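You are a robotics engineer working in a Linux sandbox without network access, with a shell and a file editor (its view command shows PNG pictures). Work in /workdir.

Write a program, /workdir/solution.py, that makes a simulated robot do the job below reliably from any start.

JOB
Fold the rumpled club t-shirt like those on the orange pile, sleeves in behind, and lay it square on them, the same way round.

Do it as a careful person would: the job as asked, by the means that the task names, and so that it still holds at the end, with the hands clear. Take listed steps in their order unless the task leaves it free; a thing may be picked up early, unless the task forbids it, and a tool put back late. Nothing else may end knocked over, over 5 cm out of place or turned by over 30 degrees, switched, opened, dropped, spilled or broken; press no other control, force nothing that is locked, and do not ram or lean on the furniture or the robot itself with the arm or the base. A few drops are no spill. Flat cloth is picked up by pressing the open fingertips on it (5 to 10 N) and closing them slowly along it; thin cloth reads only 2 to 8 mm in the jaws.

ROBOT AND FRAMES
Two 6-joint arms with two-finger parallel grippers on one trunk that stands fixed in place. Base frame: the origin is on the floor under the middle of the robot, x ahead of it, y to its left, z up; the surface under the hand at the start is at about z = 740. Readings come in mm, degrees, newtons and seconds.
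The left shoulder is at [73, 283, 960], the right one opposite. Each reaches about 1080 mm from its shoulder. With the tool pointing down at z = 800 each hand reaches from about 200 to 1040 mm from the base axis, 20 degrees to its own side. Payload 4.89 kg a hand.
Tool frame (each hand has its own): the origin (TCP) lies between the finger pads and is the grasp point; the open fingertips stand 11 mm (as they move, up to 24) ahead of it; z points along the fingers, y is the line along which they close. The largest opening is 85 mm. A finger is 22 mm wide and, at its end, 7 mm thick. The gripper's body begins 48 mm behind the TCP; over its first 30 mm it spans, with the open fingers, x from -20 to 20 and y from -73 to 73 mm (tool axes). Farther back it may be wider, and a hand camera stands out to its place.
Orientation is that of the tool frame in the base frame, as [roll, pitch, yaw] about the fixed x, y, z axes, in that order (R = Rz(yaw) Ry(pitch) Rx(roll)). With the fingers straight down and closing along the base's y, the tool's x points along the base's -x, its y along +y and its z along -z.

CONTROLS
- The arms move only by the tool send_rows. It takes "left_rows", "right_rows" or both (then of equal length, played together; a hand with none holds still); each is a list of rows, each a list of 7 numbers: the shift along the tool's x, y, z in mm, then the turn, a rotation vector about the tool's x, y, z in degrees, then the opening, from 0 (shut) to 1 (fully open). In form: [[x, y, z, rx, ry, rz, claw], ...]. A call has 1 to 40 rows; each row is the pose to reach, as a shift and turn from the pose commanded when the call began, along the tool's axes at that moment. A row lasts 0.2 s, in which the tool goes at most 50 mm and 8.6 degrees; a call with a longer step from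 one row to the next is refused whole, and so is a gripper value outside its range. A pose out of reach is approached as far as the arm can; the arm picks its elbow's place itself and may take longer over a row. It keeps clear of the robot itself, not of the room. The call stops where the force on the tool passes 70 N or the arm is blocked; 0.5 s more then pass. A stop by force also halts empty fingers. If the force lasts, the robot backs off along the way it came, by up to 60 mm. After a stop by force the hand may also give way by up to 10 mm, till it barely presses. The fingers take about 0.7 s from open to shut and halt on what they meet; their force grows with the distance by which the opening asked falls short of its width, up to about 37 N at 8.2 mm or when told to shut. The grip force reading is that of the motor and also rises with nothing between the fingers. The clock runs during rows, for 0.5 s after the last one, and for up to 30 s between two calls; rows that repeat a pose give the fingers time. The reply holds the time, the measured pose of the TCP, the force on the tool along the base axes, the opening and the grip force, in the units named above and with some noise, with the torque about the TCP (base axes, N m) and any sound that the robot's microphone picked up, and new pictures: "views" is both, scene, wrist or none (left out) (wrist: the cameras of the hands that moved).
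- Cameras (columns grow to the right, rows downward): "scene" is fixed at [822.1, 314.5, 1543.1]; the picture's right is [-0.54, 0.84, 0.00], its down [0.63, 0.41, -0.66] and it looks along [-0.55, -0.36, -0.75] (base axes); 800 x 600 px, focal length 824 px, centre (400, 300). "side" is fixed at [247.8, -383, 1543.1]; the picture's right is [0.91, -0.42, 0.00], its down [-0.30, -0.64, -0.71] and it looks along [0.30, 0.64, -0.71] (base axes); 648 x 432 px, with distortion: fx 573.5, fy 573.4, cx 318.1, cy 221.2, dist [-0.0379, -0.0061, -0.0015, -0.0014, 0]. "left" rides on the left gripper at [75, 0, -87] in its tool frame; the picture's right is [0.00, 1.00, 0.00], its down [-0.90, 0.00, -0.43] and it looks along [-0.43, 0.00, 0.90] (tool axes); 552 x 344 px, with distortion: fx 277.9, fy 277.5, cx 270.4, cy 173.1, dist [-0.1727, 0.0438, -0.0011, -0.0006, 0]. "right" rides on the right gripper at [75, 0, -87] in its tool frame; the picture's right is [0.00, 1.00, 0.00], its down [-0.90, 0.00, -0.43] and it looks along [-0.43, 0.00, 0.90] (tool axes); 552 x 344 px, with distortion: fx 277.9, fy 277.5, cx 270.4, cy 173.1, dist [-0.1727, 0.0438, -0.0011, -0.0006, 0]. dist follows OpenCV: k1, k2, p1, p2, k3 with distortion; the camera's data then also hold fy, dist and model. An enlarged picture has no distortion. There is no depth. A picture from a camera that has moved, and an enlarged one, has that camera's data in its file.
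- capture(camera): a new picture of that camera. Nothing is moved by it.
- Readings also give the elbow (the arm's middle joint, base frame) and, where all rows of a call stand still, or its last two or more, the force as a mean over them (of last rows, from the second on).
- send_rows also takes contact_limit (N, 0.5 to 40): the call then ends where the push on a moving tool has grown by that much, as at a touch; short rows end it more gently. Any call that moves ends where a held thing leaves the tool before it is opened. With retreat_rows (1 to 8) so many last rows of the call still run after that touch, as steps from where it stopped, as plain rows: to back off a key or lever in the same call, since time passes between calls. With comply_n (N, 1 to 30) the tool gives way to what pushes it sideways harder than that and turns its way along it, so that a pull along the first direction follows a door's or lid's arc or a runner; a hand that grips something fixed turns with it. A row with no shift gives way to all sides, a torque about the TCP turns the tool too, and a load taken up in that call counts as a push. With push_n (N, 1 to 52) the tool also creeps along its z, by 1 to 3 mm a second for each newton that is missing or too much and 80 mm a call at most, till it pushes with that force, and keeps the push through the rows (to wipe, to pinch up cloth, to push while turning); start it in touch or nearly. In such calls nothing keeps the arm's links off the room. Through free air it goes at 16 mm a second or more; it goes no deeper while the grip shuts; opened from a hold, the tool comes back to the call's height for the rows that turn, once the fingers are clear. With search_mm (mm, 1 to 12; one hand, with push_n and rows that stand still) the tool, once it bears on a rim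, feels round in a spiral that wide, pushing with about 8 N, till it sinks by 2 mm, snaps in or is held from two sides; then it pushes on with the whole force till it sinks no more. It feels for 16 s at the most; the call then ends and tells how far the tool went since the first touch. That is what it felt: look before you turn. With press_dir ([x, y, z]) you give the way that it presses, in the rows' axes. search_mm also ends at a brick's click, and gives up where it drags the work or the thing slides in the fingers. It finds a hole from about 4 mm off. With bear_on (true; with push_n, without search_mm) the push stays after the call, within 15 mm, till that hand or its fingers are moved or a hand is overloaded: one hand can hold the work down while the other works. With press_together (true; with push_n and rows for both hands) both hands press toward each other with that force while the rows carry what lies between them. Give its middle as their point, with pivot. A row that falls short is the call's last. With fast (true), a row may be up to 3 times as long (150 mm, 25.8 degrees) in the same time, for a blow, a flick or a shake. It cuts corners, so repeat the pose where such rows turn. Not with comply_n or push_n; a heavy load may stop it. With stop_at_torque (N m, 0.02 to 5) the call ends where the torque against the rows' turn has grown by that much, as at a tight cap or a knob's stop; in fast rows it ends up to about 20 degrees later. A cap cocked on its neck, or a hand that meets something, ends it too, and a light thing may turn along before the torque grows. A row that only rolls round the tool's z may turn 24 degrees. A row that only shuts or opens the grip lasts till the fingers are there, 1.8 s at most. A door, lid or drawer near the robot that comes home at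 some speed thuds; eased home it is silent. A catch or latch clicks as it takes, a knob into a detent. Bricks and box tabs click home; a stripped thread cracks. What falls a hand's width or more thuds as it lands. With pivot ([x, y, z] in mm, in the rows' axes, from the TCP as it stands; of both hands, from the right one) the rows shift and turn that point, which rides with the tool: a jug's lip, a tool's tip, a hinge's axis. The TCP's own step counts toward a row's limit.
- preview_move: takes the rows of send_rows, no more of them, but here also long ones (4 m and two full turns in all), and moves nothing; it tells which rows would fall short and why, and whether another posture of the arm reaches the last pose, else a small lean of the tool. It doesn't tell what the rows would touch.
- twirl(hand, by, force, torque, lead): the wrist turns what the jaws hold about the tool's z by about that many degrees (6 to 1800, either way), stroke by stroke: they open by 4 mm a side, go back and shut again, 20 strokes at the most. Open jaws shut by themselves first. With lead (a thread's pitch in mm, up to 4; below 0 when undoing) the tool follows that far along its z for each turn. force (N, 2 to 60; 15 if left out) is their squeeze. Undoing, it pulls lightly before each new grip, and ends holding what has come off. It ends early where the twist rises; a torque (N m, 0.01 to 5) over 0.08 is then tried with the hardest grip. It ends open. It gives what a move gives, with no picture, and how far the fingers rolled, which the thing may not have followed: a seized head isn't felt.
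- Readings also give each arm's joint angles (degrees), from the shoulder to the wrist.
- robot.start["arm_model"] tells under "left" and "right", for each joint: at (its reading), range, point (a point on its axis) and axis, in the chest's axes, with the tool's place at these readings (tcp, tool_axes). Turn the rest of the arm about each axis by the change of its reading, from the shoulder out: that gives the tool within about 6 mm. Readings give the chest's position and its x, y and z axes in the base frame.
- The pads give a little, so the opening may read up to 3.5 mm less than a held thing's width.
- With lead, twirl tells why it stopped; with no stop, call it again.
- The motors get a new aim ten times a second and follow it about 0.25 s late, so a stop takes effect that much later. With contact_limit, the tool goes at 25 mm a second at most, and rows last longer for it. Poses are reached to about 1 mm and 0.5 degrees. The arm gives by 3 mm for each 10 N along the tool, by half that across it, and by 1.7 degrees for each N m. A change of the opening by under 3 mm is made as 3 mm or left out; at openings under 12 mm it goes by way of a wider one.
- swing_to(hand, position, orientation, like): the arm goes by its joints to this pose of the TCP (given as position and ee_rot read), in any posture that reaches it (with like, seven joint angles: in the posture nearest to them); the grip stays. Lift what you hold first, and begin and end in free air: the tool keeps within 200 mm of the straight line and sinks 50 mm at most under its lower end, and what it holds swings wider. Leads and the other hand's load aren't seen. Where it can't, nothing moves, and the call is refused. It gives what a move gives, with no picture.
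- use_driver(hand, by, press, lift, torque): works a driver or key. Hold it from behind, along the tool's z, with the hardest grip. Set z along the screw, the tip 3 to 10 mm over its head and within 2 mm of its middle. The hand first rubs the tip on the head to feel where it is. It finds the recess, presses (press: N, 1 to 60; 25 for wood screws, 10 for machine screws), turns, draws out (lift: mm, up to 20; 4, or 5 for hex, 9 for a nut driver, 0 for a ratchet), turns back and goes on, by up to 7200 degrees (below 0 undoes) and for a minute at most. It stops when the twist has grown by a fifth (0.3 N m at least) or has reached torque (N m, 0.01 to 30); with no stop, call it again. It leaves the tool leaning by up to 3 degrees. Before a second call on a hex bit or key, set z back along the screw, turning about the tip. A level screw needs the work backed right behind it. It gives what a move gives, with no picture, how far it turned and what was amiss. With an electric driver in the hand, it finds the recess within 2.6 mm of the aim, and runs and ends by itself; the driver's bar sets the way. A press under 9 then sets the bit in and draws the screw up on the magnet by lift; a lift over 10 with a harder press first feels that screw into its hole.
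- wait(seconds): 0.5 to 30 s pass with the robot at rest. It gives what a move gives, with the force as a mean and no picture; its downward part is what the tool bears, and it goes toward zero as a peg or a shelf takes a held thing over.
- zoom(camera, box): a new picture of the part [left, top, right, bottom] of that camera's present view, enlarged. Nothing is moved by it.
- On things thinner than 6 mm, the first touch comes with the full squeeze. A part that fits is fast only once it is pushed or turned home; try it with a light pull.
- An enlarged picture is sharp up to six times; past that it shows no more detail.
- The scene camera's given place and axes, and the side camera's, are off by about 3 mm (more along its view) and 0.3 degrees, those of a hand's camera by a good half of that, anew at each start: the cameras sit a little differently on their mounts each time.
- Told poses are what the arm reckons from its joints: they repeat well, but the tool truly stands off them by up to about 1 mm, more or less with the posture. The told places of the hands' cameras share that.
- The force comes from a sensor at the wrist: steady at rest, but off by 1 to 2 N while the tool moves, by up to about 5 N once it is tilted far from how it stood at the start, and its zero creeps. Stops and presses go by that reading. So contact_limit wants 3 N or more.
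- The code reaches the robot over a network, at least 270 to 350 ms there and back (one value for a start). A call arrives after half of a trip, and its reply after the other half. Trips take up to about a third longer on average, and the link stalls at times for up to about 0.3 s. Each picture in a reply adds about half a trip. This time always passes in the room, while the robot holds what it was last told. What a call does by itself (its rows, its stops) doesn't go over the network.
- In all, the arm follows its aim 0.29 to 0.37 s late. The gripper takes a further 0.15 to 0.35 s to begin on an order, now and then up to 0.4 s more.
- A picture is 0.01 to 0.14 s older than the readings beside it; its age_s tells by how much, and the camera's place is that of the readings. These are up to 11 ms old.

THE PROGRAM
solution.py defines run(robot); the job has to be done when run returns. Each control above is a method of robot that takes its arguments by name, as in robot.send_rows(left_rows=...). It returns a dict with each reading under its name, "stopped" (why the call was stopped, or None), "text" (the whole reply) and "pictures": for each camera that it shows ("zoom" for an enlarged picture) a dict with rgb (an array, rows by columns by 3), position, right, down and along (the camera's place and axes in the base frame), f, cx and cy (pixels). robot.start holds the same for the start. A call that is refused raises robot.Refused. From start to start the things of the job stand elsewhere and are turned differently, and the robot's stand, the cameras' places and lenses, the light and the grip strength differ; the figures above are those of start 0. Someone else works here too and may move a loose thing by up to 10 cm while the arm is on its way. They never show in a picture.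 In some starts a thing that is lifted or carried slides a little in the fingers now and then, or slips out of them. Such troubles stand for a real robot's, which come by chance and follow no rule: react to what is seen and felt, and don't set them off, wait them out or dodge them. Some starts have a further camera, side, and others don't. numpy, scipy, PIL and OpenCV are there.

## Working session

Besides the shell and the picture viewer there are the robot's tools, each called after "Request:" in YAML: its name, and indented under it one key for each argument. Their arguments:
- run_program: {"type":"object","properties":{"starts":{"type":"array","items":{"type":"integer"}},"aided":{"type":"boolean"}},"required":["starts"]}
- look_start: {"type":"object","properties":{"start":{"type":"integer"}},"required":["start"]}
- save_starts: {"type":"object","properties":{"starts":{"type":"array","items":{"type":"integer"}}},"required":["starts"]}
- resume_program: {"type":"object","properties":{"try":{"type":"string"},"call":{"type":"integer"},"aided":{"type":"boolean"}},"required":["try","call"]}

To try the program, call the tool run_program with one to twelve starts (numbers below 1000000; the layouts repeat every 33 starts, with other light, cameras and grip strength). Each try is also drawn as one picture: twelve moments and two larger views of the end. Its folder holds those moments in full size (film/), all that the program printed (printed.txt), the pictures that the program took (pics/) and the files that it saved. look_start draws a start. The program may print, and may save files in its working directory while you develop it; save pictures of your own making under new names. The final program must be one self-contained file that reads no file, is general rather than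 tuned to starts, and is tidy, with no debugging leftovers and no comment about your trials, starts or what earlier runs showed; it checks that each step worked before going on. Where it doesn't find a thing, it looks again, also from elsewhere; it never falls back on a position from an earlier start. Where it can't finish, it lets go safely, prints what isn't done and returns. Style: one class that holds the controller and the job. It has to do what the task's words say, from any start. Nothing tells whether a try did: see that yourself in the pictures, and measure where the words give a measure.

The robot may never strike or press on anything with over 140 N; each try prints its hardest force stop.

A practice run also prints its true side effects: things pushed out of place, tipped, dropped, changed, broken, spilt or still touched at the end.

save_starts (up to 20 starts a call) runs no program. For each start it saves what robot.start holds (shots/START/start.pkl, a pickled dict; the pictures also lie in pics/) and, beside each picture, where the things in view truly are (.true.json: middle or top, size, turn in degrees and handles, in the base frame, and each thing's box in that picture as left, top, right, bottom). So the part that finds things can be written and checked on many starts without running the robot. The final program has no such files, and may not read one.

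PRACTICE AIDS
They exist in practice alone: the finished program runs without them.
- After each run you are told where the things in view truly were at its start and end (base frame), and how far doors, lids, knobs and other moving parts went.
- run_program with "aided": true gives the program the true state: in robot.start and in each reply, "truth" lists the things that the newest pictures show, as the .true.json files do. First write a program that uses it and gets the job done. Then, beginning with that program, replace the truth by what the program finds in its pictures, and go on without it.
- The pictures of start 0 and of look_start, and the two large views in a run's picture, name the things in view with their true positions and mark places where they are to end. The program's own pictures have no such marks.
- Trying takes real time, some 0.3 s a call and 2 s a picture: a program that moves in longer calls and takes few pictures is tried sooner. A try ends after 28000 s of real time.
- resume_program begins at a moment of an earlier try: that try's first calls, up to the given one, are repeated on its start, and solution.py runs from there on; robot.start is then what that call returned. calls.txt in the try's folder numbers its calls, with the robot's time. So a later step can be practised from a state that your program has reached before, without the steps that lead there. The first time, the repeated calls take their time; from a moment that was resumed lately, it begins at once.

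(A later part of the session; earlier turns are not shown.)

```bash
cd /workdir/dev; sed -n 380,760p main.py
```

```text
            layers = cv2.warpPerspective(np.dstack([picture["rgb"], 255 * past_fingers]).astype(np.uint8),
                                         to_picture @ axes @ plane, view.seen.shape,
                                         flags=cv2.INTER_LINEAR | cv2.WARP_INVERSE_MAP)
            fresh = layers[..., 3] == 255
            view.image[fresh], view.seen[fresh] = layers[..., :3][fresh], True
            return axes

        axes = draw([0, 0, columns, rows])
        if region is not None:
            rays = (np.c_[region.real, region.imag, np.full(len(region), z)] - view.eye) @ axes.T
            rays = rays[:, :2] / rays[:, 2:]
            pixels = lens["f"] * rays * (1 + lens["dist"][0] * np.minimum((rays ** 2).sum(1), 1))[:, None]
            pixels += lens["cx"], lens["cy"]
            low, high = pixels.min(axis=0) - 12, pixels.max(axis=0) + 12
            size = np.array([columns, rows]) / 2.6
            counts = np.ceil((high - low) / (0.94 * size)).astype(int)
            for index in np.ndindex(*counts):
                start = low + (high - low) * (np.array(index) + 0.5) / counts - size / 2
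                start = np.clip(start, 0, [columns, rows] - size)
                draw([*start, *(start + size)])
        red, green, blue = cv2.split(cv2.GaussianBlur(view.image.astype(np.float32), (0, 0), 1))
        view.orange = (blue < 0.45 * red) & (green < 0.72 * red) & (red > 30)
        return view

    @staticmethod
    def sample(view, layer, points):
        points = points - view.corner
        return map_coordinates(layer.astype(np.float32), [points.real, points.imag], order=1)

    def garments(self, view):
        """The orange patches of a map, largest first, each with its outline and its print."""
        solid = cv2.morphologyEx(view.orange.astype(np.uint8), cv2.MORPH_OPEN, np.ones((5, 5), np.uint8))
        contours = cv2.findContours(solid, cv2.RETR_EXTERNAL, cv2.CHAIN_APPROX_NONE)[0]
        unseen = cv2.dilate((~view.seen).astype(np.uint8), np.ones((9, 9), np.uint8), borderValue=1)
        found = []
        for contour in sorted(contours, key=cv2.contourArea, reverse=True):
            if cv2.contourArea(contour) < 4000:
                break
            mask = cv2.drawContours(np.zeros_like(solid), [contour], -1, 1, cv2.FILLED) > 0
            red, green, _ = np.median(view.image[mask], axis=0)
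            if green > 0.6 * red:
                continue
            white = point_of(np.argwhere(mask & ~view.orange & (view.image[..., 1] > 1.5 * green))) + view.corner
            line = gaussian_filter1d(contour[:, 0, ::-1].astype(float), 2, axis=0, mode="wrap")
            line = point_of(np.vstack([line, line[:1]])) + view.corner
            run = np.r_[0, np.cumsum(abs(np.diff(line)))]
            line = np.interp(np.arange(0, run[-1], 2), run, line)
            if (line.conj() * np.roll(line, -1)).imag.sum() < 0:
                line = line[::-1]
            found.append(SimpleNamespace(
                view=view, mask=mask, area=mask.sum(), outline=line, whole=not unseen[mask].any(),
                middle=complex(line.real.min() + line.real.max(), line.imag.min() + line.imag.max()) / 2,
                inward=1j * unit(np.roll(line, -6) - np.roll(line, 6) + 1e-9),
                white=white, logo=white.mean() if len(white) > 600 else None))
        return found

    @staticmethod
    def edge(points, stations):
        """How far the outline goes along its second axis, at stations along its first."""
        near = abs(points.real - np.reshape(stations, (-1, 1))) < 2.5
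        return np.where(near, points.imag, -1e3).max(axis=1)

    def fit_box(self, outline, axis):
        """Middle, axis, length and width of a folded garment that lies about along the axis."""
        middle = outline.mean()
        for _ in range(3):
            local = (outline - middle) / axis
            stations = np.linspace(0.7 * local.real.min(), 0.7 * local.real.max(), 25)
            left, right = self.edge(local, stations), -self.edge(local.conj(), stations)
            slope, offset = np.polyfit(stations, (left + right) / 2, 1)
            width = np.median(left - right)
            across = np.linspace(-0.35, 0.35, 25) * width
            front = np.percentile(self.edge(1j * local, across), 75)
            back = -np.percentile(self.edge(-1j * local, across), 75)
            middle, axis = middle + axis * complex((front + back) / 2, offset), axis * unit(1 + 1j * slope)
        local = (outline - middle) / axis
        return SimpleNamespace(middle=middle, axis=axis, length=front - back, width=width,
                               sticks_out=max(abs(local.real).max() - (front - back) / 2,
                                              abs(local.imag).max() - width / 2))

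    def as_packet(self, garment):
        """The garment's box, its axis toward the collar, if it is folded with the print up."""
        if garment.logo is None or not garment.whole or not 38000 < garment.area < 72000:
            return None
        angle = cv2.minAreaRect(np.c_[garment.outline.real, garment.outline.imag].astype(np.float32))[2]
        axes = turn(angle + np.arange(0, 360, 90))
        box = self.fit_box(garment.outline, axes[((garment.outline.mean() - garment.logo) / axes).real.argmax()])
        box.logo, box.print_area = garment.logo, len(garment.white)
        return box if garment.area > 0.88 * box.length * box.width and box.sticks_out < 30 else None

    @staticmethod
    def rim(box, margin=0.0):
        """Points round a box."""
        corners = np.array([1 + 1j, -1 + 1j, -1 - 1j, 1 - 1j, 1 + 1j])
        points = np.interp(np.linspace(0, 4, 41), np.arange(5), corners)
        return box.middle + box.axis * (points.real * (box.length / 2 + margin)
                                        + 1j * points.imag * (box.width / 2 + margin))

    def see_pile(self, middle, z):
        """The orange patch with a print that lies about at the pile's place, or None."""
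        view = self.chart(self.aid, middle, z, middle + 175 * turn(np.arange(0, 360, 45)), 330)
        patches = [g for g in self.garments(view) if g.logo is not None and abs(g.outline - middle).min() < 170]
        return min(patches, key=lambda g: abs(g.logo - middle), default=None)

    def follow_pile(self):
        """Finds the pile anew: by its outline if it lies free, else by its print."""
        patch = self.see_pile(self.pile.middle, self.pile_top)
        box = patch and self.as_packet(patch)
        self.pile_bare = bool(box) and max(abs(box.length - self.pile.length), abs(box.width - self.pile.width)) < 8
        if self.pile_bare:
            self.pile = box
        elif patch:
            logo = self.pile.logo
            for reach in (160, 110, 80):
                white = patch.white[abs(patch.white - logo) < reach]
                logo = white.mean() if len(white) else logo
            if abs(len(white) / self.pile.print_area - 1) < 0.15 and abs(logo - self.pile.logo) > 25:
                self.pile.middle += logo - self.pile.logo
                self.pile.logo = logo

    def see_shirt(self, region=None):
        """The shirt on the table from where the leading hand stands, or None."""
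        view = self.chart(self.lead, self.whereabouts, TABLE + 6, region)
        foot, eye = self.rim(self.pile, 10), point_of(view.eye)
        top = eye + (foot - eye) * (view.eye[2] - TABLE) / (view.eye[2] - self.pile_top)
        pile = np.r_[foot, top] - view.corner
        hidden = cv2.fillConvexPoly(np.zeros(view.seen.shape, np.uint8),
                                    cv2.convexHull(np.c_[pile.imag, pile.real].astype(np.int32)), 1)
        view.orange &= hidden == 0
        shirts = [g for g in self.garments(view) if g.middle.real > self.near_edge - 30]
        return shirts[0] if shirts and shirts[0].area > 9000 else None

    def look(self):
        """Raises both cameras, finds the pile anew and returns the shirt, or None."""
        elsewhere = [self.place() + LENGTH / 2 + shift for shift in (0, 250j, -150j, 200)]
        shirt = None
        for attempt in range(6):
            side = HANDS[self.lead]
            over_shirt = self.viewpoint(self.lead, self.whereabouts, 1265)
            apart = max(0.0, 330 - side * (over_shirt[1] - self.pile.middle.imag))
            self.move({self.lead: [over_shirt],
                       self.aid: [self.viewpoint(self.aid, self.pile.middle - 1j * side * apart, 1130)]})
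            if attempt == 0:
                self.follow_pile()
            shirt = self.see_shirt()
            if shirt is None and not elsewhere:
                return None
            if shirt is None:
                self.whereabouts = elsewhere.pop(0)
                continue
            centred = abs(shirt.middle - self.whereabouts) < (90 if shirt.whole else 20)
            self.whereabouts = shirt.middle
            if centred:
                break
        return shirt and self.see_shirt(shirt.outline)

    def table_edge(self, view, start, way, band):
        """How far the table's top goes from the start, along the way."""
        stations = np.arange(0, 760, 3.0)
        points = start + way * (stations[:, None] + 1j * band)
        covered = cv2.dilate((view.orange | ~view.seen).astype(np.uint8), np.ones((41, 41), np.uint8))
        bare = self.sample(view, covered == 0, points) > 0.99
        colour = np.log(np.dstack([self.sample(view, cv2.blur(view.image[..., c], (3, 3)), points)
                                   for c in range(3)]) + 5)
        reached = 0.0
        for i in range(2, len(stations) - 2):
            usable = bare[i - 2] & bare[i + 2]
            if usable.sum() >= 8:
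                reached = stations[i]
                if abs(np.median((colour[i + 2] - colour[i - 2])[usable], axis=0)).max() > 0.2:
                    return reached + 6
        return reached

    def survey(self):
        """Finds the pile, its height, the shirt and the table's edges."""
        self.play({hand: [self.shifted(hand, opening=0)] for hand in HANDS})
        self.empty_width = {hand: self.reading[hand + "_width"] for hand in HANDS}
        for spot in (470 + 260j, 640 + 200j, 470 + 420j, 700 + 380j):
            spots = {"left": spot, "right": spot.conjugate()}
            self.move({hand: [self.viewpoint(hand, spots[hand], 1275)] for hand in HANDS})
            seen = [g for hand in HANDS for g in self.garments(self.chart(hand, spots[hand] + 100, self.pile_top))]
            printed = [g for g in seen if g.logo is not None]
            if not printed:
                continue
            pile = max(printed, key=lambda g: (self.as_packet(g) is not None, g.area))
            others = [g for g in seen if abs(g.middle - pile.middle) > 170 and g.middle.real > 200]
            if others:
                self.whereabouts = max(others, key=lambda g: g.area).middle
                self.lead, self.aid = sorted(HANDS, key=lambda h: HANDS[h] * (pile.middle - self.whereabouts).imag)
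                if self.measure_pile(pile.middle):
                    break
        else:
            raise RuntimeError("the pile and the shirt were not both found")
        side = HANDS[self.lead]
        self.move({self.lead: [self.viewpoint(self.lead, 470 + 1j * (self.whereabouts.imag + side * 150), 1275)],
                   self.aid: [self.parked(self.aid)]})
        view = self.chart(self.lead, self.whereabouts, TABLE, half=800)
        band = np.arange(-200, 200, 8.0)
        self.near_edge = self.whereabouts.real - self.table_edge(view, self.whereabouts, -1, band)
        start = complex(self.near_edge + 230, self.whereabouts.imag)
        self.side_wall = side * start.imag + self.table_edge(view, start, 1j * side, band)
        start = complex(self.near_edge + 420, start.imag)
        self.move({self.lead: [self.viewpoint(self.lead, start, 1240)]})
        self.far_wall = start.real + self.table_edge(self.chart(self.lead, start, TABLE, half=800), start, 1, band)

    def print_height(self, middle, z):
        """The height of a print near the plane z, by its shift between two views; ends right above it."""
        sights = []
        for shift in (-140, 0):
            self.move({self.aid: [self.viewpoint(self.aid, middle + shift, 1130)], self.lead: [self.parked(self.lead)]})
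            patch = self.see_pile(middle, z)
            if patch is None:
                return None
            sights.append((patch.logo, (patch.logo - point_of(patch.view.eye)) / (patch.view.eye[2] - z)))
        (first, first_slope), (second, second_slope) = sights
        return z + ((first - second) / (first_slope - second_slope)).real

    def measure_pile(self, middle):
        top = self.print_height(middle, self.pile_top)
        if top is None or not TABLE + 15 < top < TABLE + 120:
            return False
        patch = self.see_pile(middle, top)
        self.pile, self.pile_top = patch and self.as_packet(patch), top
        return self.pile is not None

    # ----------------------------------------------------- reading the cloth

    @staticmethod
    def corners(shirt, span=10):
        """Indices of the outline's convex corners, and how sharply it turns at each point."""
        line = shirt.outline
        bend = heading((np.roll(line, -span) - line) / (line - np.roll(line, span) + 1e-9))
        return np.flatnonzero((bend > 35) & (bend == maximum_filter1d(bend, 2 * span + 1, mode="wrap"))), bend

    def straight_edges(self, shirt, shortest=HEM - 60):
        """Runs of the outline, from corner to corner and well away from the print, that could be the hem."""
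        corners, count = self.corners(shirt)[0], len(shirt.outline)
        for first in corners:
            for last in corners:
                run = (first + np.arange((last - first) % count + 1)) % count
                points = shirt.outline[run]
                chord = points[-1] - points[0]
                if shortest < abs(chord) < HEM + 35 and 2 * len(run) < 1.2 * abs(chord):
                    to_print = LENGTH if shirt.logo is None else ((shirt.logo - points[0]) / unit(chord)).imag
                    if abs(((points - points[0]) / unit(chord)).imag).max() < 50 and to_print > 205:
                        yield run

    def body(self, shirt, run):
        """The shirt's frame if the run is its hem and the body lies spread behind it."""
        first, last = shirt.outline[run[[0, -1]]]
        origin, axis = (first + last) / 2, 1j * unit(last - first)
        stations = np.arange(25, 235, 10.0)
        for _ in range(2):
            local = (shirt.outline - origin) / axis
            left, right = self.edge(local, stations), -self.edge(local.conj(), stations)
            if (left - right).min() < HEM - 45 or (left - right).max() > HEM + 45:
                return None
            slope, offset = np.polyfit(stations, (left + right) / 2, 1)
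            hem = -self.edge(-1j * local, np.arange(-140, 141, 20.0))
            origin, axis = origin + axis * complex(np.median(hem), offset), axis * unit(1 + 1j * slope)
        local = (shirt.outline - origin) / axis
        top = self.edge(1j * local, np.arange(-120, 121, 5.0))
        upper = local.imag[local.real > 0.55 * LENGTH]
        if len(upper) == 0 or local.real.min() < -40:
            return None
        peaks = np.array([10 + top[10:24].argmax(), 25 + top[25:39].argmax()])
        neck, shoulders = top[peaks], top[[3, -4]]
        flaw = max((HEM - (left - right).min()) / 14, np.ptp(hem) / 22, (LENGTH - min(neck)) / 17,
                   (LENGTH - 30 - min(shoulders)) / 22, (SPAN / 2 - min(upper.max(), -upper.min())) / 80)
        collar_out = min(neck - shoulders) > 8
        if collar_out:
            axis *= unit(complex(neck.mean(), 120 - 5 * peaks.mean()))
        return SimpleNamespace(origin=origin, axis=axis, run=run, length=neck.mean(), flaw=flaw, collar_out=collar_out)

    def stitched_edge(self, shirt):
        """The run of the outline with the hem's stitches along it and smooth cloth behind."""
        view = shirt.view
        shade = np.log(view.image[..., :2].sum(axis=2) + 5.0)
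        points = shirt.outline[:, None] + shirt.inward[:, None] * np.arange(90)
        band = gaussian_filter1d(gaussian_filter1d(self.sample(view, shade, points), 5, axis=0, mode="wrap"), 0.8)
        groove = (np.minimum(band[:, 4:18], band[:, 14:28]) - band[:, 9:23]).max(axis=1)
        stitched = np.clip((groove - 0.015) / 0.03, 0, 1)
        smooth = np.clip(1.6 - abs(band[:, 36:] - band[:, 30:-6]).max(axis=1) / 0.16, 0, 1)

        def merit(run):
            return stitched[run[8:-8]].mean() * (0.3 + 0.7 * smooth[run[12:-12]].mean())

        for shortest in (HEM - 60, HEM - 130):
            run = max(self.straight_edges(shirt, shortest), key=merit, default=None)
            if run is not None and merit(run) > 0.5:
                return run
        return None

    # ------------------------------------------------------------- spreading

    def place(self, half=0.0, margin=40.0, back=0.0):
        """Where the collar goes so that the spread shirt, hem far, and the hands keep off the pile."""
        side, x = HANDS[self.lead], max(self.near_edge + 35, 300) - back
        rim = self.rim(self.pile, margin)
        room = np.maximum(np.interp(rim.real - x, [100, 200, 225], [SPAN / 2, 230, 180]), half + 20)
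        y = max(60, (side * rim.imag + room).max())
        return complex(x, side * min(y, self.side_wall - SPAN / 2))

    @staticmethod
    def abreast(stops, half, yaws):
        """Paths for two hands side by side, through stops of (middle, z, way ahead, lean ahead)."""
        return {hand: [make_pose(middle + 1j * HANDS[hand] * way * half, z, yaw + heading(way), lean * way)
                       for middle, z, way, lean in stops] for hand, yaw in yaws.items()}

    def held_pair(self):
        """Middle, way ahead and half distance of the two hands, and their yaws against that way."""
        left, right = self.pose("left"), self.pose("right")
        across = point_of(left) - point_of(right)
        way = unit(across) / 1j
        return (point_of(left + right) / 2, way, abs(across) / 2,
                {"left": left[3] - heading(way), "right": right[3] - heading(way)})

    @staticmethod
    def lay_stops(start, length):
        """The hands' way from hanging the cloth over the start to setting its held edge down."""
        return [(start - 85, TABLE + length + 50, 1, 10), (start + 10, TABLE + length - 35, 1, 10),
                (start + length - 35, TABLE + 30, 1, 10), (start + length, TABLE + 12, 1, 10)]

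    def lay_start(self, length, half, yaws):
        """The start of the roomiest lay that both hands reach; None if there is none."""
        for margin, back in [(40, 0), (30, 0)] + [(22, back) for back in range(0, 200, 10)]:
            start = self.place(half, margin, back)
            if self.can_follow(self.abreast([(start, HANG, 1, 0)] + self.lay_stops(start, length), half, yaws)):
                return start
        return None

    def hang_and_lay(self, length, widest, yaws=None, shake=False):
        """Lifts what both hands hold, pulls it taut, and lays it out away from the robot."""
        middle, way, half, held_yaws = self.held_pair()
        lift = self.abreast([(middle, TABLE + 110, way, 0)], half, held_yaws)
        yaws = yaws or held_yaws
        start = self.lay_start(length, half, yaws)
        if start is None:
            raise RuntimeError("there is no place in reach to lay the shirt out")
        hanging = [(start, HANG - 40, 1, 0)]
        up = self.abreast(hanging, half, yaws)
        self.move({hand: [self.drawn_in(hand, *lift[hand])] + up[hand] for hand in HANDS})
        self.check_hold(HANDS)
        self.move(self.abreast(hanging, max(half, widest / 2), yaws), contact_limit=3.5)
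        half = self.held_pair()[2] - 3
        start = self.lay_start(length, half, yaws) or start
        if shake:
            self.move(self.abreast([(start, HANG - drop, 1, 0) for drop in (145, 0) * 3], half, yaws), 148, fast=True)
        self.move(self.abreast(self.lay_stops(start, length), half, yaws))
        self.check_hold(HANDS)
        self.whereabouts = start + length / 2
        self.let_go(dict.fromkeys(HANDS, 1))

    def tips(self, shirt):
        """Grips across the outline's outlying tips; each has the tip's place and its merit."""
        line, rim = shirt.outline, self.rim(self.pile)
        corners, bend = self.corners(shirt, 16)
        chance = 0.15 if self.tries["toss"] else 0.0
        for index in corners:
            out = unit(line[index] - (line[index - 16] + line[(index + 16) % len(line)]) / 2)
            tip = line[index] - 20 * out
            if abs(tip - rim).min() > 45 and tip.real > self.near_edge + 35:
                grip = self.grip(tip + 26j * out, 1j * out, 52, 8 * out)
                grip.tip, grip.held_before = tip, any(abs(tip - held) < 110 for held in self.last_held)
                grip.merit = min(bend[index], 110) + 0.5 * abs(line[index] - line.mean())
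                grip.merit *= self.rng.uniform(1 - chance, 1 + chance)
                yield grip

    def toss_choices(self, tips):
        """Grips for a toss, best first: two fresh tips about a hem apart, at the worst a single tip."""
        choices = [(tip.merit - 100 * tip.held_before - 2000, {hand: tip})
                   for tip in tips for hand in (self.lead, self.aid)]
        for left, right in permutations(tips, 2):
            across = left.tip - right.tip
            if abs(across) > 172 and unit(across).imag > -0.4:
                merit = left.merit + right.merit - 0.5 * abs(abs(across) - HEM) - 200 * (unit(across).imag < 0.25)
                merit -= (0, 50, 1000)[left.held_before + right.held_before]
                choices.append((merit, {"left": left, "right": right}))
        return [grips for _, grips in sorted(choices, key=lambda choice: -choice[0])]

    def edge_choices(self, tips, way):
```

```bash
cd /workdir/dev; sed -n 760,1100p main.py
```

```text
    def edge_choices(self, tips, way):
        """Grips on the two ends of the edge that faces this way, best first."""
        ends = [sorted(tips, key=lambda grip: -(grip.tip / way / turn(slant)).real)[:2] for slant in (55, -55)]
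        outward = complex(1, HANDS[self.lead])
        pairs = [sorted(pair, key=lambda grip: (grip.tip / outward).real) for pair in product(*ends)]
        return [{self.aid: near, self.lead: far} for near, far in pairs if abs(((far.tip - near.tip) / way).imag) > 240]

    def toss(self, shirt, way=None, length=410.0):
        """Opens the shirt by two tips, if possible those of the edge that faces this way; or draws it out by one."""
        tips = list(self.tips(shirt))
        choices = (self.edge_choices(tips, way) if way else []) + self.toss_choices(tips)
        grips = next(islice(filter(self.can_pinch, choices), min(self.troubles, 3), None), None)
        self.tries["toss"] += 1
        self.tries["hem"], self.frame = 0, None
        if grips is None:
            raise RuntimeError("no tip of the shirt is in reach")
        self.pinch(grips)
        if len(grips) == 2:
            self.hang_and_lay(length, 580, {"left": -90, "right": 90}, shake=True)
        else:
            self.draw_out(*grips)

    def draw_out(self, hand):
        """Lifts what one hand holds and lays it out in a line, away from the pile."""
        self.tries["hem"], self.frame = 0, None
        side, now = HANDS[self.lead], self.pose(hand)
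        start = complex(self.place().real + 170, side * max(-150, (side * self.rim(self.pile).imag).max() + 120))
        self.move({hand: [self.drawn_in(hand, make_pose(point_of(now), max(now[2], TABLE + 480), now[3]))]})
        for first, last in ((0, 420), (100, 460), (200, 500), (0, 320), (0, 220), (0, 120)):
            path = {hand: [make_pose(start + 1j * side * first, TABLE + 480, now[3]),
                           make_pose(start + 1j * side * last, TABLE + 40, now[3])]}
            if self.can_follow(path):
                break
        self.move(path)
        self.whereabouts = start + 1j * side * (first + last) / 2
        self.let_go({hand: 1j * side})

    def lift_off(self):
        """Takes the shirt off the pile by its middle and lays it on the table again."""
        patch = self.see_pile(self.pile.middle, self.pile_top)
        middle = patch.outline.mean() if patch else self.pile.middle
        spot = middle + 15 * complex(*self.rng.uniform(-1, 1, 2))
        self.pinch({self.aid: self.grip(spot + 25j * self.pile.axis, 1j * self.pile.axis, 50, 0j, self.pile_top + 40)})
        self.draw_out(self.aid)

    def hem_corners(self, shirt, run, turn_over):
        """Each hand's corner of the hem, with the ways along the hem and into the cloth."""
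        line, corners = shirt.outline, {}
        for hand, end in zip(("left", "right") if turn_over else ("right", "left"), (1, -1)):
            corner, onward = line[run[::end][[0, 22]]]
            along = unit(onward - corner)
            corners[hand] = corner, along, 1j * end * along
        return corners

    def spread_by_hem(self, corners):
        """Takes the hem's corners and lays the shirt out; False if the hands cannot."""
        grips = {hand: self.corner_grip(hand, *corner) for hand, corner in corners.items()}
        if not (unit(grips["left"].spot - grips["right"].spot).imag > -0.4 and self.can_pinch(grips)
                and self.lay_start(LENGTH - 20, HEM / 2 - 15, {"left": -90, "right": 90})):
            return False
        self.tries["hem"] += 1
        self.pinch(grips)
        self.hang_and_lay(LENGTH - 20, HEM, shake=self.tries["hem"] > 2)
        return True

    def corner_grip(self, hand, corner, along, inward):
        """A grip on a corner of the hem, swept from whichever side the hand can take it."""
        options = [self.grip(corner + 17 * along + 22 * inward, inward),
                   self.grip(corner + 22 * (along + inward), unit(along + inward)),
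                   self.grip(corner + 22 * along + 17 * inward, along)]
        return next((grip for grip in options if self.stance(hand, grip) is not None), options[0])

    def drag(self, shirt, way, distance):
        """Pulls the shirt along the table by the middle of its leading edge."""
        middle = point_of(np.argwhere(shirt.mask).mean(axis=0)) + shirt.view.corner
        ahead = self.edge(1j * (shirt.outline - middle) / way, 0)[0]
        self.pinch({self.lead: self.grip(middle + way * (ahead - 24), -way, 42)})
        self.move({self.lead: [self.shifted(self.lead, 10 * way, 10), self.shifted(self.lead, distance * way, 10)]}, 25)
        self.whereabouts += distance * way
        self.let_go({self.lead: way})

    # --------------------------------------------------------------- folding

    @staticmethod
    def flip(start, goal, lean, end_z, flatness=0.8, count=9):
        """Poses that turn the held cloth over like a page, onto the goal."""
        end = make_pose(goal, end_z, start[3], lean)
        angles = np.linspace(0, np.pi, count + 1)[1:]
        poses = start + np.outer((1 - np.cos(angles)) / 2, end - start)
        poses[:, 2] += flatness * abs(goal - point_of(start)) / 2 * np.sin(angles)
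        poses[:, 4:6] = np.linspace(start[4:6], end[4:6], count + 1)[1:]
        poses[:, 6] = 0
        return list(poses)

    def flap(self, shirt):
        """Grips on the hem and the sleeve of a side that still lies beyond its fold."""
        frame = self.frame
        local = (shirt.outline - frame.origin) / frame.axis
        sides = sorted((1, -1), key=lambda s: (1j * s * frame.axis).imag * HANDS[self.lead])
        for side, shoulder_taper in zip(sides, SHOULDER_TAPERS):
            parts = ((np.arange(28, 70, 5.0), 0, HEM / 2, self.pile.width / 2 - HEM_TAPER, 16),
                     (np.arange(345, 400, 5.0), 370, SPAN / 2 - 25, self.pile.width / 2 - shoulder_taper, -8))
            grips = []
            for stations, liked, full, fold, further in parts:
                out = self.edge(local if side > 0 else local.conj(), stations)
                best = (out - 0.3 * abs(stations - liked)).argmax()
                for aside in np.arange(out[best] - 20, fold + 14, -8):
                    grip = self.grip(frame.origin + frame.axis * complex(stations[best], side * aside),
                                     -1j * side * frame.axis, 36)
                    slack = 0.35 * max(0, full - out[best]) * (out[best] > HEM / 2)     # cloth hidden in a pleat
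                    grip.goal = grip.spot + (2 * (aside - fold) + slack) * grip.sweep
                    grip.goal_alone = grip.goal + further * grip.sweep      # a fold made by one hand runs askew
                    if self.stance(self.lead, grip) is not None:
                        grips.append(grip)
                        break
            if grips:
                return grips
        return []

    def fold_flap(self, flap):
        """Folds a side, with its sleeve, onto the shirt's back; only its first part if two hands cannot."""
        if not flap:
            raise RuntimeError("the shirt's side is out of reach")
        self.tries["flap"] += 1
        grips = dict(zip((self.lead, self.aid), flap))

        def flips(starts, leans):
            return {hand: self.flip(starts[hand], grip.goal, lean * grip.sweep, TABLE + 11)
                    for (hand, grip), lean in zip(grips.items(), leans)}

        def works(leans):
            return self.can_follow({hand: self.descents(stances)[hand] + path
                                    for hand, path in flips(stances, leans).items()})

        stances = len(grips) == 2 and self.stances(grips)
        leans = stances and next(filter(works, ((30, 30), (10, 30), (30, 10), (10, 10))), None)
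        if not leans:
            grips, leans = {self.lead: flap[0]}, (30,)
            flap[0].goal = flap[0].goal_alone
        self.pinch(grips)
        self.move(flips({hand: self.pose(hand) for hand in grips}, leans))
        self.let_go(dict.fromkeys(grips, flap[0].sweep), 26)

    def lies_in_frame(self, shirt):
        """Whether the middle of the shirt still lies where it was spread, back up."""
        frame = self.frame
        middle = np.arange(20, LENGTH - 50, 10.0)[:, None] + 1j * np.arange(-50, 51, 10.0)
        along = ((shirt.outline - frame.origin) / frame.axis).real
        return (shirt.logo is None and along.min() > -30 and along.max() < frame.length + 30
                and self.sample(shirt.view, shirt.mask, frame.origin + frame.axis * middle).mean() > 0.97)

    def fold_in_half(self, shirt, strip):
        """Turns the collar's half of the strip over onto the hem's half."""
        local = (shirt.outline - strip.middle) / strip.axis
        hem, collar = -strip.length / 2, local.real.max()
        left, right = self.edge(local, collar - 55)[0], -self.edge(local.conj(), collar - 55)[0]
        half = np.clip((left - right) / 2 - 4, 68, 77)
        grips, goals = {}, {}
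        for hand, side in HANDS.items():
            aside = side * np.sign(strip.axis.real) * half
            shoulder = (left + right) / 2 + aside
            spot = self.edge(1j * local, -shoulder)[0] - 33
            grips[hand] = self.grip(strip.middle + strip.axis * complex(spot, shoulder), -strip.axis, 50,
                                    3 * strip.axis + 0.35j * side * (77 - half))
            goals[hand] = strip.middle + strip.axis * complex(hem + collar - spot - 14, aside)
        for pull in np.arange(0, max(strip.middle.real - self.near_edge - 80, 1), 10) * strip.axis:
            if self.reaches({hand: [make_pose(goal + pull, TABLE + 60, 0)] for hand, goal in goals.items()}, 2):
                break
        self.pinch(grips)
        if pull:
            self.move({hand: [self.shifted(hand, shift, 14) for shift in (10 * strip.axis, pull)]
                       for hand in HANDS}, 25)
        self.move({hand: self.flip(self.pose(hand), goals[hand] + pull, -10 * strip.axis, TABLE + 22, 0.6, 18)
                   for hand in HANDS})
        self.check_hold(HANDS)
        self.whereabouts = strip.middle + pull - strip.axis * strip.length / 4
        self.let_go(dict.fromkeys(HANDS, -strip.axis))

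    def take_by_crease(self, shirt, packet):
        """Pinches both ends of the crease through all layers; returns how far along the packet they are held."""
        local = (shirt.outline - packet.middle) / packet.axis
        stations = np.arange(20, 45, 5.0) - packet.length / 2
        left, right = self.edge(local, stations).min(), -self.edge(local.conj(), stations).min()
        asides = (left + right) / 2 + np.array([1, -1]) * max((left - right) / 2 - 20, 74)
        crease = -self.edge(-1j * local, asides)
        held = crease.max() + 31 + 5 * self.tries["bite"]
        self.pinch({hand: self.grip(packet.middle + packet.axis * complex(held, aside), packet.axis,
                                    held - crease.min() + 21) for hand, aside in zip(HANDS, asides)})
        if min(map(self.thickness, HANDS)) < 3.3 and self.tries["bite"] < 2:
            self.tries["bite"] += 1
            raise RuntimeError("the crease is not held through all its layers")
        return held

    def stack(self, shirt, packet):
        """Takes the folded shirt by its crease and lays it on the pile."""
        held = self.take_by_crease(shirt, packet)
        self.tries["stack"] += 1
        middle, way, half, yaws = self.held_pair()
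        pile, top, hang = self.pile, self.pile_top, packet.length
        off = (middle - packet.middle) / packet.axis
        ahead = pile.axis * way / packet.axis

        def over_pile(along, height):
            return pile.middle + pile.axis * complex(along - 7, off.imag), top + height, ahead, -6

        for forward in range(140, -160, -20):
            peel = [(middle + 0.4 * forward * way, TABLE + 90, way, -6), (middle + forward * way, TABLE + 210, way, -6),
                    (middle + forward * way, top + hang + 30, way, -6)]
            if self.reaches(self.abreast(peel, half, yaws)):
                break
        self.move(self.abreast(peel + 3 * [over_pile(hang / 2 + 18, hang + 30)], half, yaws), 35)
        self.check_hold(HANDS)
        self.move(self.abreast([over_pile(hang / 2 + 3, hang - 19), over_pile(held + 12, 30), over_pile(held - 6, 13)],
                               half, yaws), 25)
        self.let_go(dict.fromkeys(HANDS, -0.3 * pile.axis), 42)

    # --------------------------------------------------------------- the job

    def lies_square(self):
        """Whether the folded shirt lies on the pile, print up, edge to edge and the same way round."""
        pile, slack = self.pile, min(self.tries["stack"] - 1, 3)
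        height = self.print_height(pile.middle, self.pile_top + 25)
        patch = self.see_pile(pile.middle, self.pile_top + 12)
        box = patch and self.as_packet(patch)
        if not box or height is None:
            return False
        local = (patch.outline - pile.middle) / pile.axis
        beyond = max(abs(local.real).max() - pile.length / 2, abs(local.imag).max() - pile.width / 2)
        larger = max(np.ptp(local.real) - pile.length, np.ptp(local.imag) - pile.width)
        return (8 < height - self.pile_top < 50 and beyond < 23 + slack and larger < 30 + slack
                and box.sticks_out < 13 + slack and abs(box.logo - pile.logo) < 28 + slack
                and (box.axis / pile.axis).real > 0.99)

    def spread(self, shirt):
        """Takes the next step toward the shirt lying flat on its front, hem far; once it does, folds a side."""
        self.frame = None
        bodies = filter(None, (self.body(shirt, run) for run in self.straight_edges(shirt)))
        body = min(bodies, key=lambda found: found.flaw, default=None)
        stitched, face_up = self.stitched_edge(shirt), shirt.logo is not None
        flat = body and body.length > 0.8 * LENGTH and (body.flaw < 3 or np.isin(body.run, stitched).mean() > 0.5)
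        hem_far, sideways = body and body.axis.real < -0.9, flat and abs(body.axis.imag) > 0.7
        to_edge = shirt.outline.real.min() - self.near_edge
        if to_edge < 12 and not sideways:
            overhang = max(0, LENGTH - body.length) if body else 60
            self.drag(shirt, -body.axis if hem_far else 1 + 0j, 36 - to_edge + overhang)
            return
        right_way = flat and hem_far and not face_up
        flaw = body.flaw if right_way and body.collar_out else np.inf
        hem = body.run if flat else stitched
        if flaw > 1 and hem is not None and self.tries["hem"] < (2 if right_way else 3):
            for turn_over in (face_up,) if flat else (face_up, not face_up):
                if self.spread_by_hem(self.hem_corners(shirt, hem, turn_over)):
                    return
        if flaw < min(1.25 + 0.06 * self.tries["toss"], 1.8):
            self.frame = body
            self.tries.update(hem=0, flap=0, bite=0)
            self.fold_flap(self.flap(shirt))
        elif right_way:
            self.toss(shirt, -1)
        elif flat:
            self.toss(shirt, -1j * HANDS[self.lead], 410 if sideways else 470)
        else:
            self.toss(shirt)

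    def advance(self):
        """Looks at the shirt and takes the next step; returns True when the job is done."""
        shirt = self.look()
        packet = shirt and self.frame and self.as_packet(shirt)
        if shirt is None and self.pile_bare:
            raise RuntimeError("the shirt is not in view")
        if shirt is None:
            self.lift_off()
        elif self.troubles > 2:
            self.toss(shirt)
        elif packet and packet.width < self.pile.width + 20 and packet.print_area > 0.6 * self.pile.print_area:
            self.stack(shirt, packet)
            if self.lies_square():
                return True
            if self.reading["t"] > TIME_LIMIT - 400:
                raise TimeoutError("it lies there, but not as neatly as the others")
            self.lift_off()
        elif self.frame and self.lies_in_frame(shirt):
            flap = self.flap(shirt)
            if flap and self.tries["flap"] < 7:
                self.fold_flap(flap)
            else:
                self.fold_in_half(shirt, self.fit_box(shirt.outline, self.frame.axis))
        else:
            self.spread(shirt)
        return False

    def put_down(self):
        """Lays what the hands still hold aloft back on the table."""
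        holding = [hand for hand in HANDS if self.holds(hand) and self.pose(hand)[2] > TABLE + 80]
        if len(holding) == 1:
            other = next(hand for hand in HANDS if hand not in holding)
            self.play({other: [self.shifted(other, opening=40)] * 2})
            self.move({other: [self.drawn_in(other, self.shifted(other, 40j * HANDS[other], 60)), self.parked(other)]})
            self.draw_out(*holding)
        elif holding:
            _, _, half, yaws = self.held_pair()
            self.whereabouts = self.place() + 190
            self.move(self.abreast([(self.whereabouts - 100, TABLE + 480, 1, 0),
                                    (self.whereabouts + 100, TABLE + 40, 1, 0)], half, yaws))

    def recover(self):
        """Frees the hands after a step went wrong, and takes them clear."""
        for step in (self.put_down, lambda: self.let_go(dict.fromkeys(HANDS, 0j), 45),
                     lambda: self.move({hand: [self.parked(hand)] for hand in HANDS})):
            with suppress(RuntimeError, self.robot.Refused):
                step()

    def work(self):
        try:
            self.survey()
            while self.reading["t"] < TIME_LIMIT:
                try:
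                    if self.advance():
                        print("The shirt lies folded on the pile.")
                        return
                    self.troubles = 0
                except (RuntimeError, self.robot.Refused) as trouble:
                    print(f"Trying again: {trouble}.")
                    self.troubles += 1
                    self.recover()
                    if self.troubles > 8:
                        raise
            raise TimeoutError("time ran out")
        except (RuntimeError, TimeoutError, self.robot.Refused) as trouble:
            print(f"Not done: the shirt is not folded neatly on the pile ({trouble}).")


def run(robot):
    ShirtFolder(robot).work()
```

```bash
cd /workdir/dev; cat rp.py; cat rp2.py; cat mock.py; cat devtail.py; cat build.sh; ls ..; ls ../tries 2>/dev/null | tail -30; nproc
```

```text
import sys,re
from util import *
# rp.py run starts cols size [mode shirt|pile] [half]
def charts(run,k):
    out=[]
    for f in sorted(glob.glob(f'../runs/{run}_start{k}/pics/*zoom*.json'),key=lambda f:int(re.match(r'\d+',os.path.basename(f)).group())):
        d=json.load(open(f))
        if d['f']<330: out.append([])
        out[-1].append((f,d))
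    return out
def draw(ch,z,half,S,c=None):
    if c is None:
        cs=[]
        for f,d in ch[1:] or ch:
            r=np.array(d['along'])+(276-d['cx'])/d['f']*np.array(d['right'])+(172-d['cy'])/d['f']*np.array(d['down']); e=np.array(d['position'])
            cs.append(e+r*(z-e[2])/r[2])
        c=np.mean(cs,0)
    im=None
    for f,d in ch:
        p=load_pic(f.replace('.json','.png')); o=ortho(p,z,(c[0]-half,c[0]+half),(c[1]-half,c[1]+half),2*half/S)[:S,:S]
        if im is None: im=o
        else:
            m=cv2.erode((o.sum(2)>0).astype(np.uint8),np.ones((3,3),np.uint8))>0; im[m]=o[m]
    return im,c
if __name__=='__main__':
    a=sys.argv; ims=[];lab=[]; mode=a[5] if len(a)>5 else 'shirt'
    for k in a[2].split(','):
        chs=[c for c in charts(a[1],k) if len(c)>1]
        times=[float(l.split()[1]) for l in open(f'../runs/{a[1]}_start{k}/calls.txt') if 'zoom' in l]
        allc=charts(a[1],k); idx=np.cumsum([0]+[len(c) for c in allc])
        sel=[(c,times[min(i,len(times)-1)]) for c,i in zip(allc,idx) if len(c)>1 and (c[0][1]['position'][2]>1330)==(mode=='shirt')]
        if mode=='end': sel=sel[-1:]
        if mode=='stacks': sel=[s for p,s in zip(sel,sel[1:]) if np.linalg.norm(np.array(p[0][0][1]['position'])-s[0][0][1]['position'])<2 and s[1]-p[1]<4 and s[1]>60]
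        for c,t in sel:
            im,ce=draw(c,746 if mode=='shirt' else 795,int(a[6]) if len(a)>6 else 380,int(a[4])); ims.append(im); lab.append(f'{k} {t:.0f}s {ce[0]:.0f},{ce[1]:.0f}')
    save('../pics/a.png',montage(ims,int(a[3]),lab))
import sys
from rp import charts
from util import *
from main import *
P={20:(549,-280,-117,518,93),21:(658,-165,-85,640,163),22:(492,-428,-95,545,-90),23:(540,-308,-98,497,-5),24:(535,-96,-118,510,255),25:(602,-418,-99,606,-46),26:(654,-513,-98,628,-105),27:(516,-412,-96,519,-19),28:(445,-462,-109,532,-25),29:(590,-359,-107,553,19),30:(362,-372,-89,526,-86),31:(554,-277,-76,681,86)}
class R:
    def __init__(s,k): s.start=pickle.load(open(f'../shots/{k}/start.pkl','rb')); s.q=[]
    def zoom(s,**k): return {'pictures':{'zoom':load_pic(s.q.pop(0).replace('.json','.png'))}}
def view_of(F,ch,mid,z,half=520):
    v=None
    for f,d in ch:
        F.robot.q=[f]; w=F.chart('left',mid,z,None,half)
        if v is None: v=w
        else: v.image[w.seen]=w.image[w.seen]; v.seen|=w.seen
    red,green,blue=cv2.split(cv2.GaussianBlur(v.image.astype(np.float32),(0,0),1)); v.orange=(blue<0.45*red)&(green<0.72*red)&(red>30)
    return v
def centre(ch,z):
    cs=[]
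    for f,d in ch[1:]:
        r=np.array(d['along'])+(276-d['cx'])/d['f']*np.array(d['right'])+(172-d['cy'])/d['f']*np.array(d['down']); e=np.array(d['position'])
        cs.append(e+r*(z-e[2])/r[2])
    return complex(*np.mean(cs,0)[:2])
if __name__=='__main__':
  L=json.load(open('layouts.json'))
  for k,p in P.items():
    F=ShirtFolder(R(k)); chs=charts('020',k); heap=complex(*p[3:]); band=np.arange(-200,200,8.)
    v=view_of(F,chs[5],heap,TABLE,800); near=heap.real-F.table_edge(v,heap,-1,band); st=complex(near+230,heap.imag); left=st.imag+F.table_edge(v,st,1j,band)
    st=complex(near+420,heap.imag); far=st.real+F.table_edge(view_of(F,chs[6],st,TABLE,800),st,1,band)
    print(k,[len(c) for c in chs[:8]],round(near),round(left),round(far))
    L[str(k)]=dict(near=float(near),left=float(left),far=float(far),pile=p[:2],yaw=p[2],heap=p[3:])
  json.dump(L,open('layouts.json','w'))
import sys,traceback
from util import *
from main import *
import main,main_v2,os
LAY=json.load(open('layouts.json'))
NEAR={2:360,8:260,11:260,19:260,4:310,17:310,18:360,15:460}
FLAT=np.array([167j,287+177j,290+225j,392+268j,445+147j,487+56j,474,487-56j,445-147j,392-268j,290-225j,287-177j,-167j])
HEAP=np.array([445+110j,425+85j,430+20j,430-50j,470-108j,500-80j,560-85j,604-62j,590-20j,570+40j,520+85j,475+80j])-(500-5j)
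class Mock:
    class Refused(Exception): pass
    def __init__(s,k):
        s.start=pickle.load(open(f'../shots/{k}/start.pkl','rb')); L=LAY[str(k)]; s.k=k
        s.near=NEAR.get(k,210) if k<20 else L['near']; s.left=L['left']; s.pile=complex(*L['pile']); s.pa=turn(L['yaw']+90)
        s.poly=HEAP+complex(*L['heap']); s.logo=None; s.t=0; s.stitch=None
        s.p={h:np.array(s.start[h+'_position'],float) for h in HANDS}; s.R={h:Rotation.from_euler('xyz',s.start[h+'_ee_rot'],degrees=True) for h in HANDS}
        s.c={h:1. for h in HANDS}; s.nz=0; s.awake=0; s.maxlean=0; s.top=781; s.off=0; s.np=0; s.G=main_v2.ShirtFolder(s)
    def send_rows(s,contact_limit=None,push_n=None,fast=False,**rows):
        stopped=None; out={}
        for key,rs in rows.items():
            h=key[:-5]; rs=np.array(rs); assert len(rs)<=40
            if contact_limit==8: rs=rs[:4]; stopped='the push grew by as much as was asked'
            if contact_limit==3.5: rs=rs[:1]*[.3,.3,.3,0,0,0,1]; stopped='the push grew by as much as was asked'
            full=np.vstack([np.zeros(7),rs]); m=3 if fast else 1
            d=np.linalg.norm(np.diff(full[:,:3],axis=0),axis=1).max(); Q=Rotation.from_rotvec(full[:,3:6],degrees=True)
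            a=np.degrees((Q[:-1].inv()*Q[1:]).magnitude()).max()
            assert d<=50*m and a<=8.6*m,(d,a)
            RR=s.R[h]*Q; PP=s.p[h]+s.R[h].apply(full[:,:3])
            cam=(PP+RR.apply([95,0,-80]))[:,2].min()
            if cam<790: print('   camera low',h,round(cam),np.round(PP[-1]))
            s.maxlean=max(s.maxlean,np.degrees(np.arccos(-RR.apply([0,0,1])[:,2].min().clip(-1,1))),np.degrees(np.arccos(-RR.apply([0,0,1])[:,2].max().clip(-1,1))))
            s.p[h]=PP[-1]; s.R[h]=RR[-1]; s.c[h]=rs[-1,6]; n=len(rs)
        s.t+=n*.2+1
        if any(s.c[h]==0 or s.p[h][2]<880 for h in HANDS): s.awake+=n*.2+1
        for h in HANDS:
            out.update({h+'_position':s.p[h].tolist(),h+'_ee_rot':s.R[h].as_euler('xyz',degrees=True).tolist(),h+'_width':max(s.c[h]*85,5 if s.t>3 else 0),h+'_gripper_force':30,h+'_force':[0,0,0]})
        return dict(out,t=s.t,stopped=stopped)
    def preview_move(s,**rows):
        s.t+=.4; s.np+=1; n=len(next(iter(rows.values()))); P={}
        for h in HANDS:
            rs=np.array(rows.get(h+'_rows',np.zeros((n,7)))); assert len(rs)<=40
            assert np.linalg.norm(np.diff(np.vstack([np.zeros(7),rs])[:,:3],axis=0),axis=1).sum()<4000
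            RR=s.R[h]*Rotation.from_rotvec(rs[:,3:6],degrees=True); PP=s.p[h]+s.R[h].apply(rs[:,:3]); up=RR.apply([0,0,-1])
            lean=turn(heading(up[:,0]+1j*up[:,1]))*np.degrees(np.arccos(up[:,2].clip(-1,1)))
            P[h]=np.c_[PP-24*up,np.zeros(n),lean.real,lean.imag,np.zeros(n)]
        return {'text':'every row is in reach' if s.G.gaps(P).min()>30 else 'would fall short: other arm'}
    def zoom(s,camera,box):
        s.nz+=1; s.t+=.5
        R=s.R[camera]; eye=s.p[camera]+R.apply([75,0,-87]); ax=R.apply([[0,1,0],[-.903,0,-.43],[-.43,0,.903]])
        k=552/(box[2]-box[0]); f=270*k; cx=(270-box[0])*k; cy=(173-box[1])*k
        assert box[0]>=0 and box[1]>=0 and box[2]<=552 and box[3]<=344
        def px(pts,z):
            q=(np.c_[pts.real,pts.imag,np.full(len(pts),z)]-eye)@ax.T; q[:,2]=np.maximum(q[:,2],20)
            return np.round(np.c_[f*q[:,0]/q[:,2]+cx,f*q[:,1]/q[:,2]+cy]*16).astype(np.int32)
        im=np.full((347,552,3),(100,92,80),np.uint8); fill=lambda p,z,c:cv2.fillPoly(im,[px(p,z)],c,cv2.LINE_AA,4)
        sq=np.array([1+1j,-1+1j,-1-1j,1-1j]); rect=lambda a,b:sq.real*a+1j*sq.imag*b
        fill(complex(s.near+360,s.left-700)+rect(360,700),740,(180,176,170))
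        if s.poly is not None: fill(s.poly,746,(170,78,25))
        if s.logo is not None: fill(s.logo+rect(36,36),750,(220,220,210))
        if s.stitch is not None: cv2.polylines(im,[px(s.stitch,746)],False,(130,55,20),3,cv2.LINE_AA,4)
        fill(s.pile+s.pa*rect(115,102),781,(170,78,25)); fill(s.pile+s.off+s.pa*rect(115,102),s.top,(170,78,25)); fill(s.pile+s.off+s.pa*(rect(35,55)-60),s.top,(220,220,210))
        return {'pictures':{'zoom':dict(rgb=im,position=eye,right=ax[0],down=ax[1],along=ax[2],f=f,cx=cx,cy=cy)}}
class D(ShirtFolder):
    def ev(s,*a): s.events.append(' '.join(map(str,a)))
    def hang_and_lay(s,length,widest,yaws=None,**k):
        super().hang_and_lay(length,widest,yaws,**k); m=s.robot; e=s.whereabouts+length/2+20
        if yaws: m.poly=e-np.array([0+130j,180+190j,370+190j,380-140j,250-200j,0-130j]); m.logo=None; m.stitch=e-np.array([356+190j,366-140j]); s.ev('toss',round(e.real))
        else: m.poly=e-FLAT; m.stitch=None; s.ev('hem',round(e.real))
    def drag(s,shirt,way,distance):
        super().drag(shirt,way,distance); m=s.robot; m.poly=m.poly+way*distance; s.ev('drag',round(distance))
        if m.stitch is not None: m.stitch=m.stitch+way*distance
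    def pinch(s,g): super().pinch(g); s.g=getattr(s,'g',[])+list(g.items())
    def fold_flap(s,flap):
        s.g=[]; super().fold_flap(flap); m=s.robot; l=(m.poly-s.frame.origin)/s.frame.axis
        for _,g in s.g:
            q=(g.spot-s.frame.origin)/s.frame.axis
            sel=(np.sign(l.imag)==np.sign(q.imag))&((l.real>200)==(q.real>200)); l[sel]=l[sel].real+1j*l[sel].imag.clip(-98,98)
        m.poly=s.frame.origin+s.frame.axis*l; s.ev('flap',''.join(h[0] for h,_ in s.g),round(abs(s.g[-1][1].lean)))
    def fold_in_half(s,shirt,strip):
        super().fold_in_half(shirt,strip); m=s.robot; s.ev('half',round(s.whereabouts.real))
        m.poly=s.whereabouts+strip.axis*np.array([118+97j,-118+97j,-118-97j,118-97j]); m.logo=s.whereabouts+strip.axis*60
    def stack(s,*p,**k):
        super().stack(*p,**k); m=s.robot; m.poly=m.logo=None; s.ev('stack'); m.top=805; m.off=40j if os.environ.get('FAIL') and s.tries['stack']==1 else 0
    def draw_out(s,hand):
        super().draw_out(hand); m=s.robot; m.poly=HEAP+s.whereabouts; m.top=781; m.off=0; m.logo=m.stitch=None; s.ev('draw',hand[0],np.round(s.whereabouts))
    def recover(s):
        s.ev('TROUBLE',sys.exc_info()[1]); s.n=getattr(s,'n',0)+1
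        if s.n>1: print(''.join(traceback.format_exc(limit=-2))); raise KeyboardInterrupt
        super().recover()
for k in map(int,sys.argv[1:]):
    m=Mock(k); d=D(m); d.events=[]
    try: d.work()
    except KeyboardInterrupt: pass
    print(k,'place',np.round(d.place()),'t',round(m.t),'previews',m.np,'lean',round(m.maxlean),d.events,flush=True)


class Dev(ShirtFolder):
    def __init__(self, robot):
        super().__init__(robot)
        self.logf = open("log.txt", "w")
        self.n = 0
        self.truth = {}
        self.events = []
        outer = self

        class Wrap:
            Refused = robot.Refused
            start = robot.start

            def send_rows(s, **k):
                outer.calls += 1
                return robot.send_rows(**k)

            def wait(s, **k):
                outer.calls += 1
                outer.ev("WAIT")
                return robot.wait(**k)

            def preview_move(s, **k):
                outer.calls += 1
                r = robot.preview_move(**k)
                if "fall short" in r["text"]:
                    outer.log("   preview", r["text"].replace("\n", " ")[:260])
                return r

            def zoom(s, **k):
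                outer.calls += 1
                r = robot.zoom(**k)
                tr = r.get("truth")
                if tr:
                    things = tr["things"] if isinstance(tr, dict) else tr
                    outer.truth = things
                return r
        self.calls = 0
        self.robot = Wrap()
        self.tag = None

    def log(self, *a):
        print(f"[{self.calls} {self.reading['t']:.0f}]", *a, file=self.logf, flush=True)

    def ev(self, *a):
        self.events.append(" ".join(map(str, a)))
        self.log("EVENT", *a)

    def play(self, rows, **options):
        try:
            super().play(rows, **options)
        finally:
            r = self.reading
            self.log("  play", len(next(iter(rows.values()))), options or "", (r.get("stopped") or "")[:60],
                     *[f"| {h[0]} {np.round(self.pose(h)[:6]).astype(int).tolist()} w{r[h + '_width']:.1f} g{r[h + '_gripper_force']:.0f} F{np.round(r[h + '_force']).astype(int).tolist()}" for h in rows])

    def keep(self, view, tag, z=None):
        import pickle
        self.n += 1
        cv2.imwrite(f"v{self.n:02d}_{tag}.png", view.image[..., ::-1])
        pickle.dump(dict(corner=view.corner, eye=view.eye, seen=np.packbits(view.seen), shape=view.seen.shape, truth=self.truth, z=z,
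                         pile=self.pile, frame=self.frame, near=self.near_edge, top=self.pile_top), open(f"v{self.n:02d}_{tag}.pkl", "wb"))

    def chart(self, hand, middle, z, region=None, half=520):
        self.last_view = super().chart(hand, middle, z, region, half)
        if self.tag:
            self.keep(self.last_view, self.tag, z)
        return self.last_view

    def brief(self):
        return [{k: v for k, v in t.items() if k not in ("box", "corners", "size", "tilt")} for t in self.truth]

    def follow_pile(self):
        super().follow_pile()
        box = self.pile
        self.log("pile", self.pile_bare, np.round(box.middle, 1), round(heading(box.axis), 1), round(box.length), round(box.width), box.print_area, round(self.pile_top, 1),
                 [(t["centre"], t.get("yaw")) for t in self.truth if t["name"].startswith("folded")])

    def measure_pile(self, middle):
        self.tag = "pile"
        ok = super().measure_pile(middle)
        self.tag = None
        return ok

    def print_height(self, middle, z):
        h = super().print_height(middle, z)
        self.log("print height", h)
        return h

    def look(self):
        shirt = super().look()
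        self.keep(self.last_view, "shirt")
        self.log("LOOK", self.n, shirt and (int(shirt.area), shirt.whole, shirt.logo), [t for t in self.brief() if not t["name"].startswith("folded")])
        if shirt:
            bodies = [b for b in (self.body(shirt, run) for run in self.straight_edges(shirt)) if b]
            b = min(bodies, key=lambda b: b.flaw, default=None)
            p = self.as_packet(shirt)
            self.log("  body", b and (round(float(b.flaw), 2), round(b.length), round(heading(b.axis)), bool(b.collar_out)), "packet", p and (round(p.length), round(p.width), round(p.sticks_out)),
                     "edge", round(shirt.outline.real.min() - self.near_edge))
        return shirt

    def lies_square(self):
        self.tag = "end"
        r = super().lies_square()
        self.tag = None
        self.ev("square", bool(r))
        self.log("END", r, self.brief())
        return r

    def hang_and_lay(self, length, widest, yaws=None, shake=False):
        if yaws is None:
            self.ev("hem")
        super().hang_and_lay(length, widest, yaws, shake)

    def recover(self):
        import sys
        self.ev("TROUBLE", sys.exc_info()[1])
        super().recover()

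    def advance(self):
        if len(self.events) >= MOST_EVENTS or sum(e.startswith("TROUBLE") for e in self.events) > 4:
            self.look()
            raise KeyboardInterrupt
        return super().advance()


def traced(name):
    def method(self, *a, **k):
        self.ev(name + ({-1: "_near", -1j: "_side"}[a[1]] if name == "toss" and len(a) > 1 else ""))
        return getattr(ShirtFolder, name)(self, *a, **k)
    setattr(Dev, name, method)


for _name in ("toss", "drag", "fold_flap", "fold_in_half", "stack", "draw_out", "lift_off"):
    traced(_name)
MOST_EVENTS = 30
KEYS = {0:(529,328),1:(590,268),2:(548,456),3:(607,138),4:(630,282),5:(526,192),6:(530,309),7:(542,321),8:(535,166),9:(502,451),10:(455,387),11:(536,164),12:(578,276),13:(590,251),14:(532,386),15:(456,469),16:(659,319),17:(601,428),18:(495,548),19:(622,249)}
Runner = Dev


def run(robot):
    p = robot.start["left_position"]
    d = Runner(robot)
    d.k = min(KEYS, key=lambda k: abs(KEYS[k][0]-p[0]) + abs(KEYS[k][1]-p[1]))
    try:
        d.work()
    except KeyboardInterrupt:
        pass
    finally:
        print(d.k, " ".join(e.replace("spread_by_", "").replace("fold_", "") for e in d.events))
#!/bin/bash
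cat main.py devtail.py $1 > ../solution.py
dev
pics
runs
shots
solution.py
start0
2
```

```bash
cd /workdir/dev; python3 rp.py 020 22,29 6 300 shirt 340; ls ../runs/020_start22; cat ../runs/020_start22/printed.txt; cat ../runs/020_start29/printed.txt
```

```text
calls.txt
film
film.png
pics
printed.txt
solution.py
The shirt lies folded on the pile.
The shirt lies folded on the pile.
```

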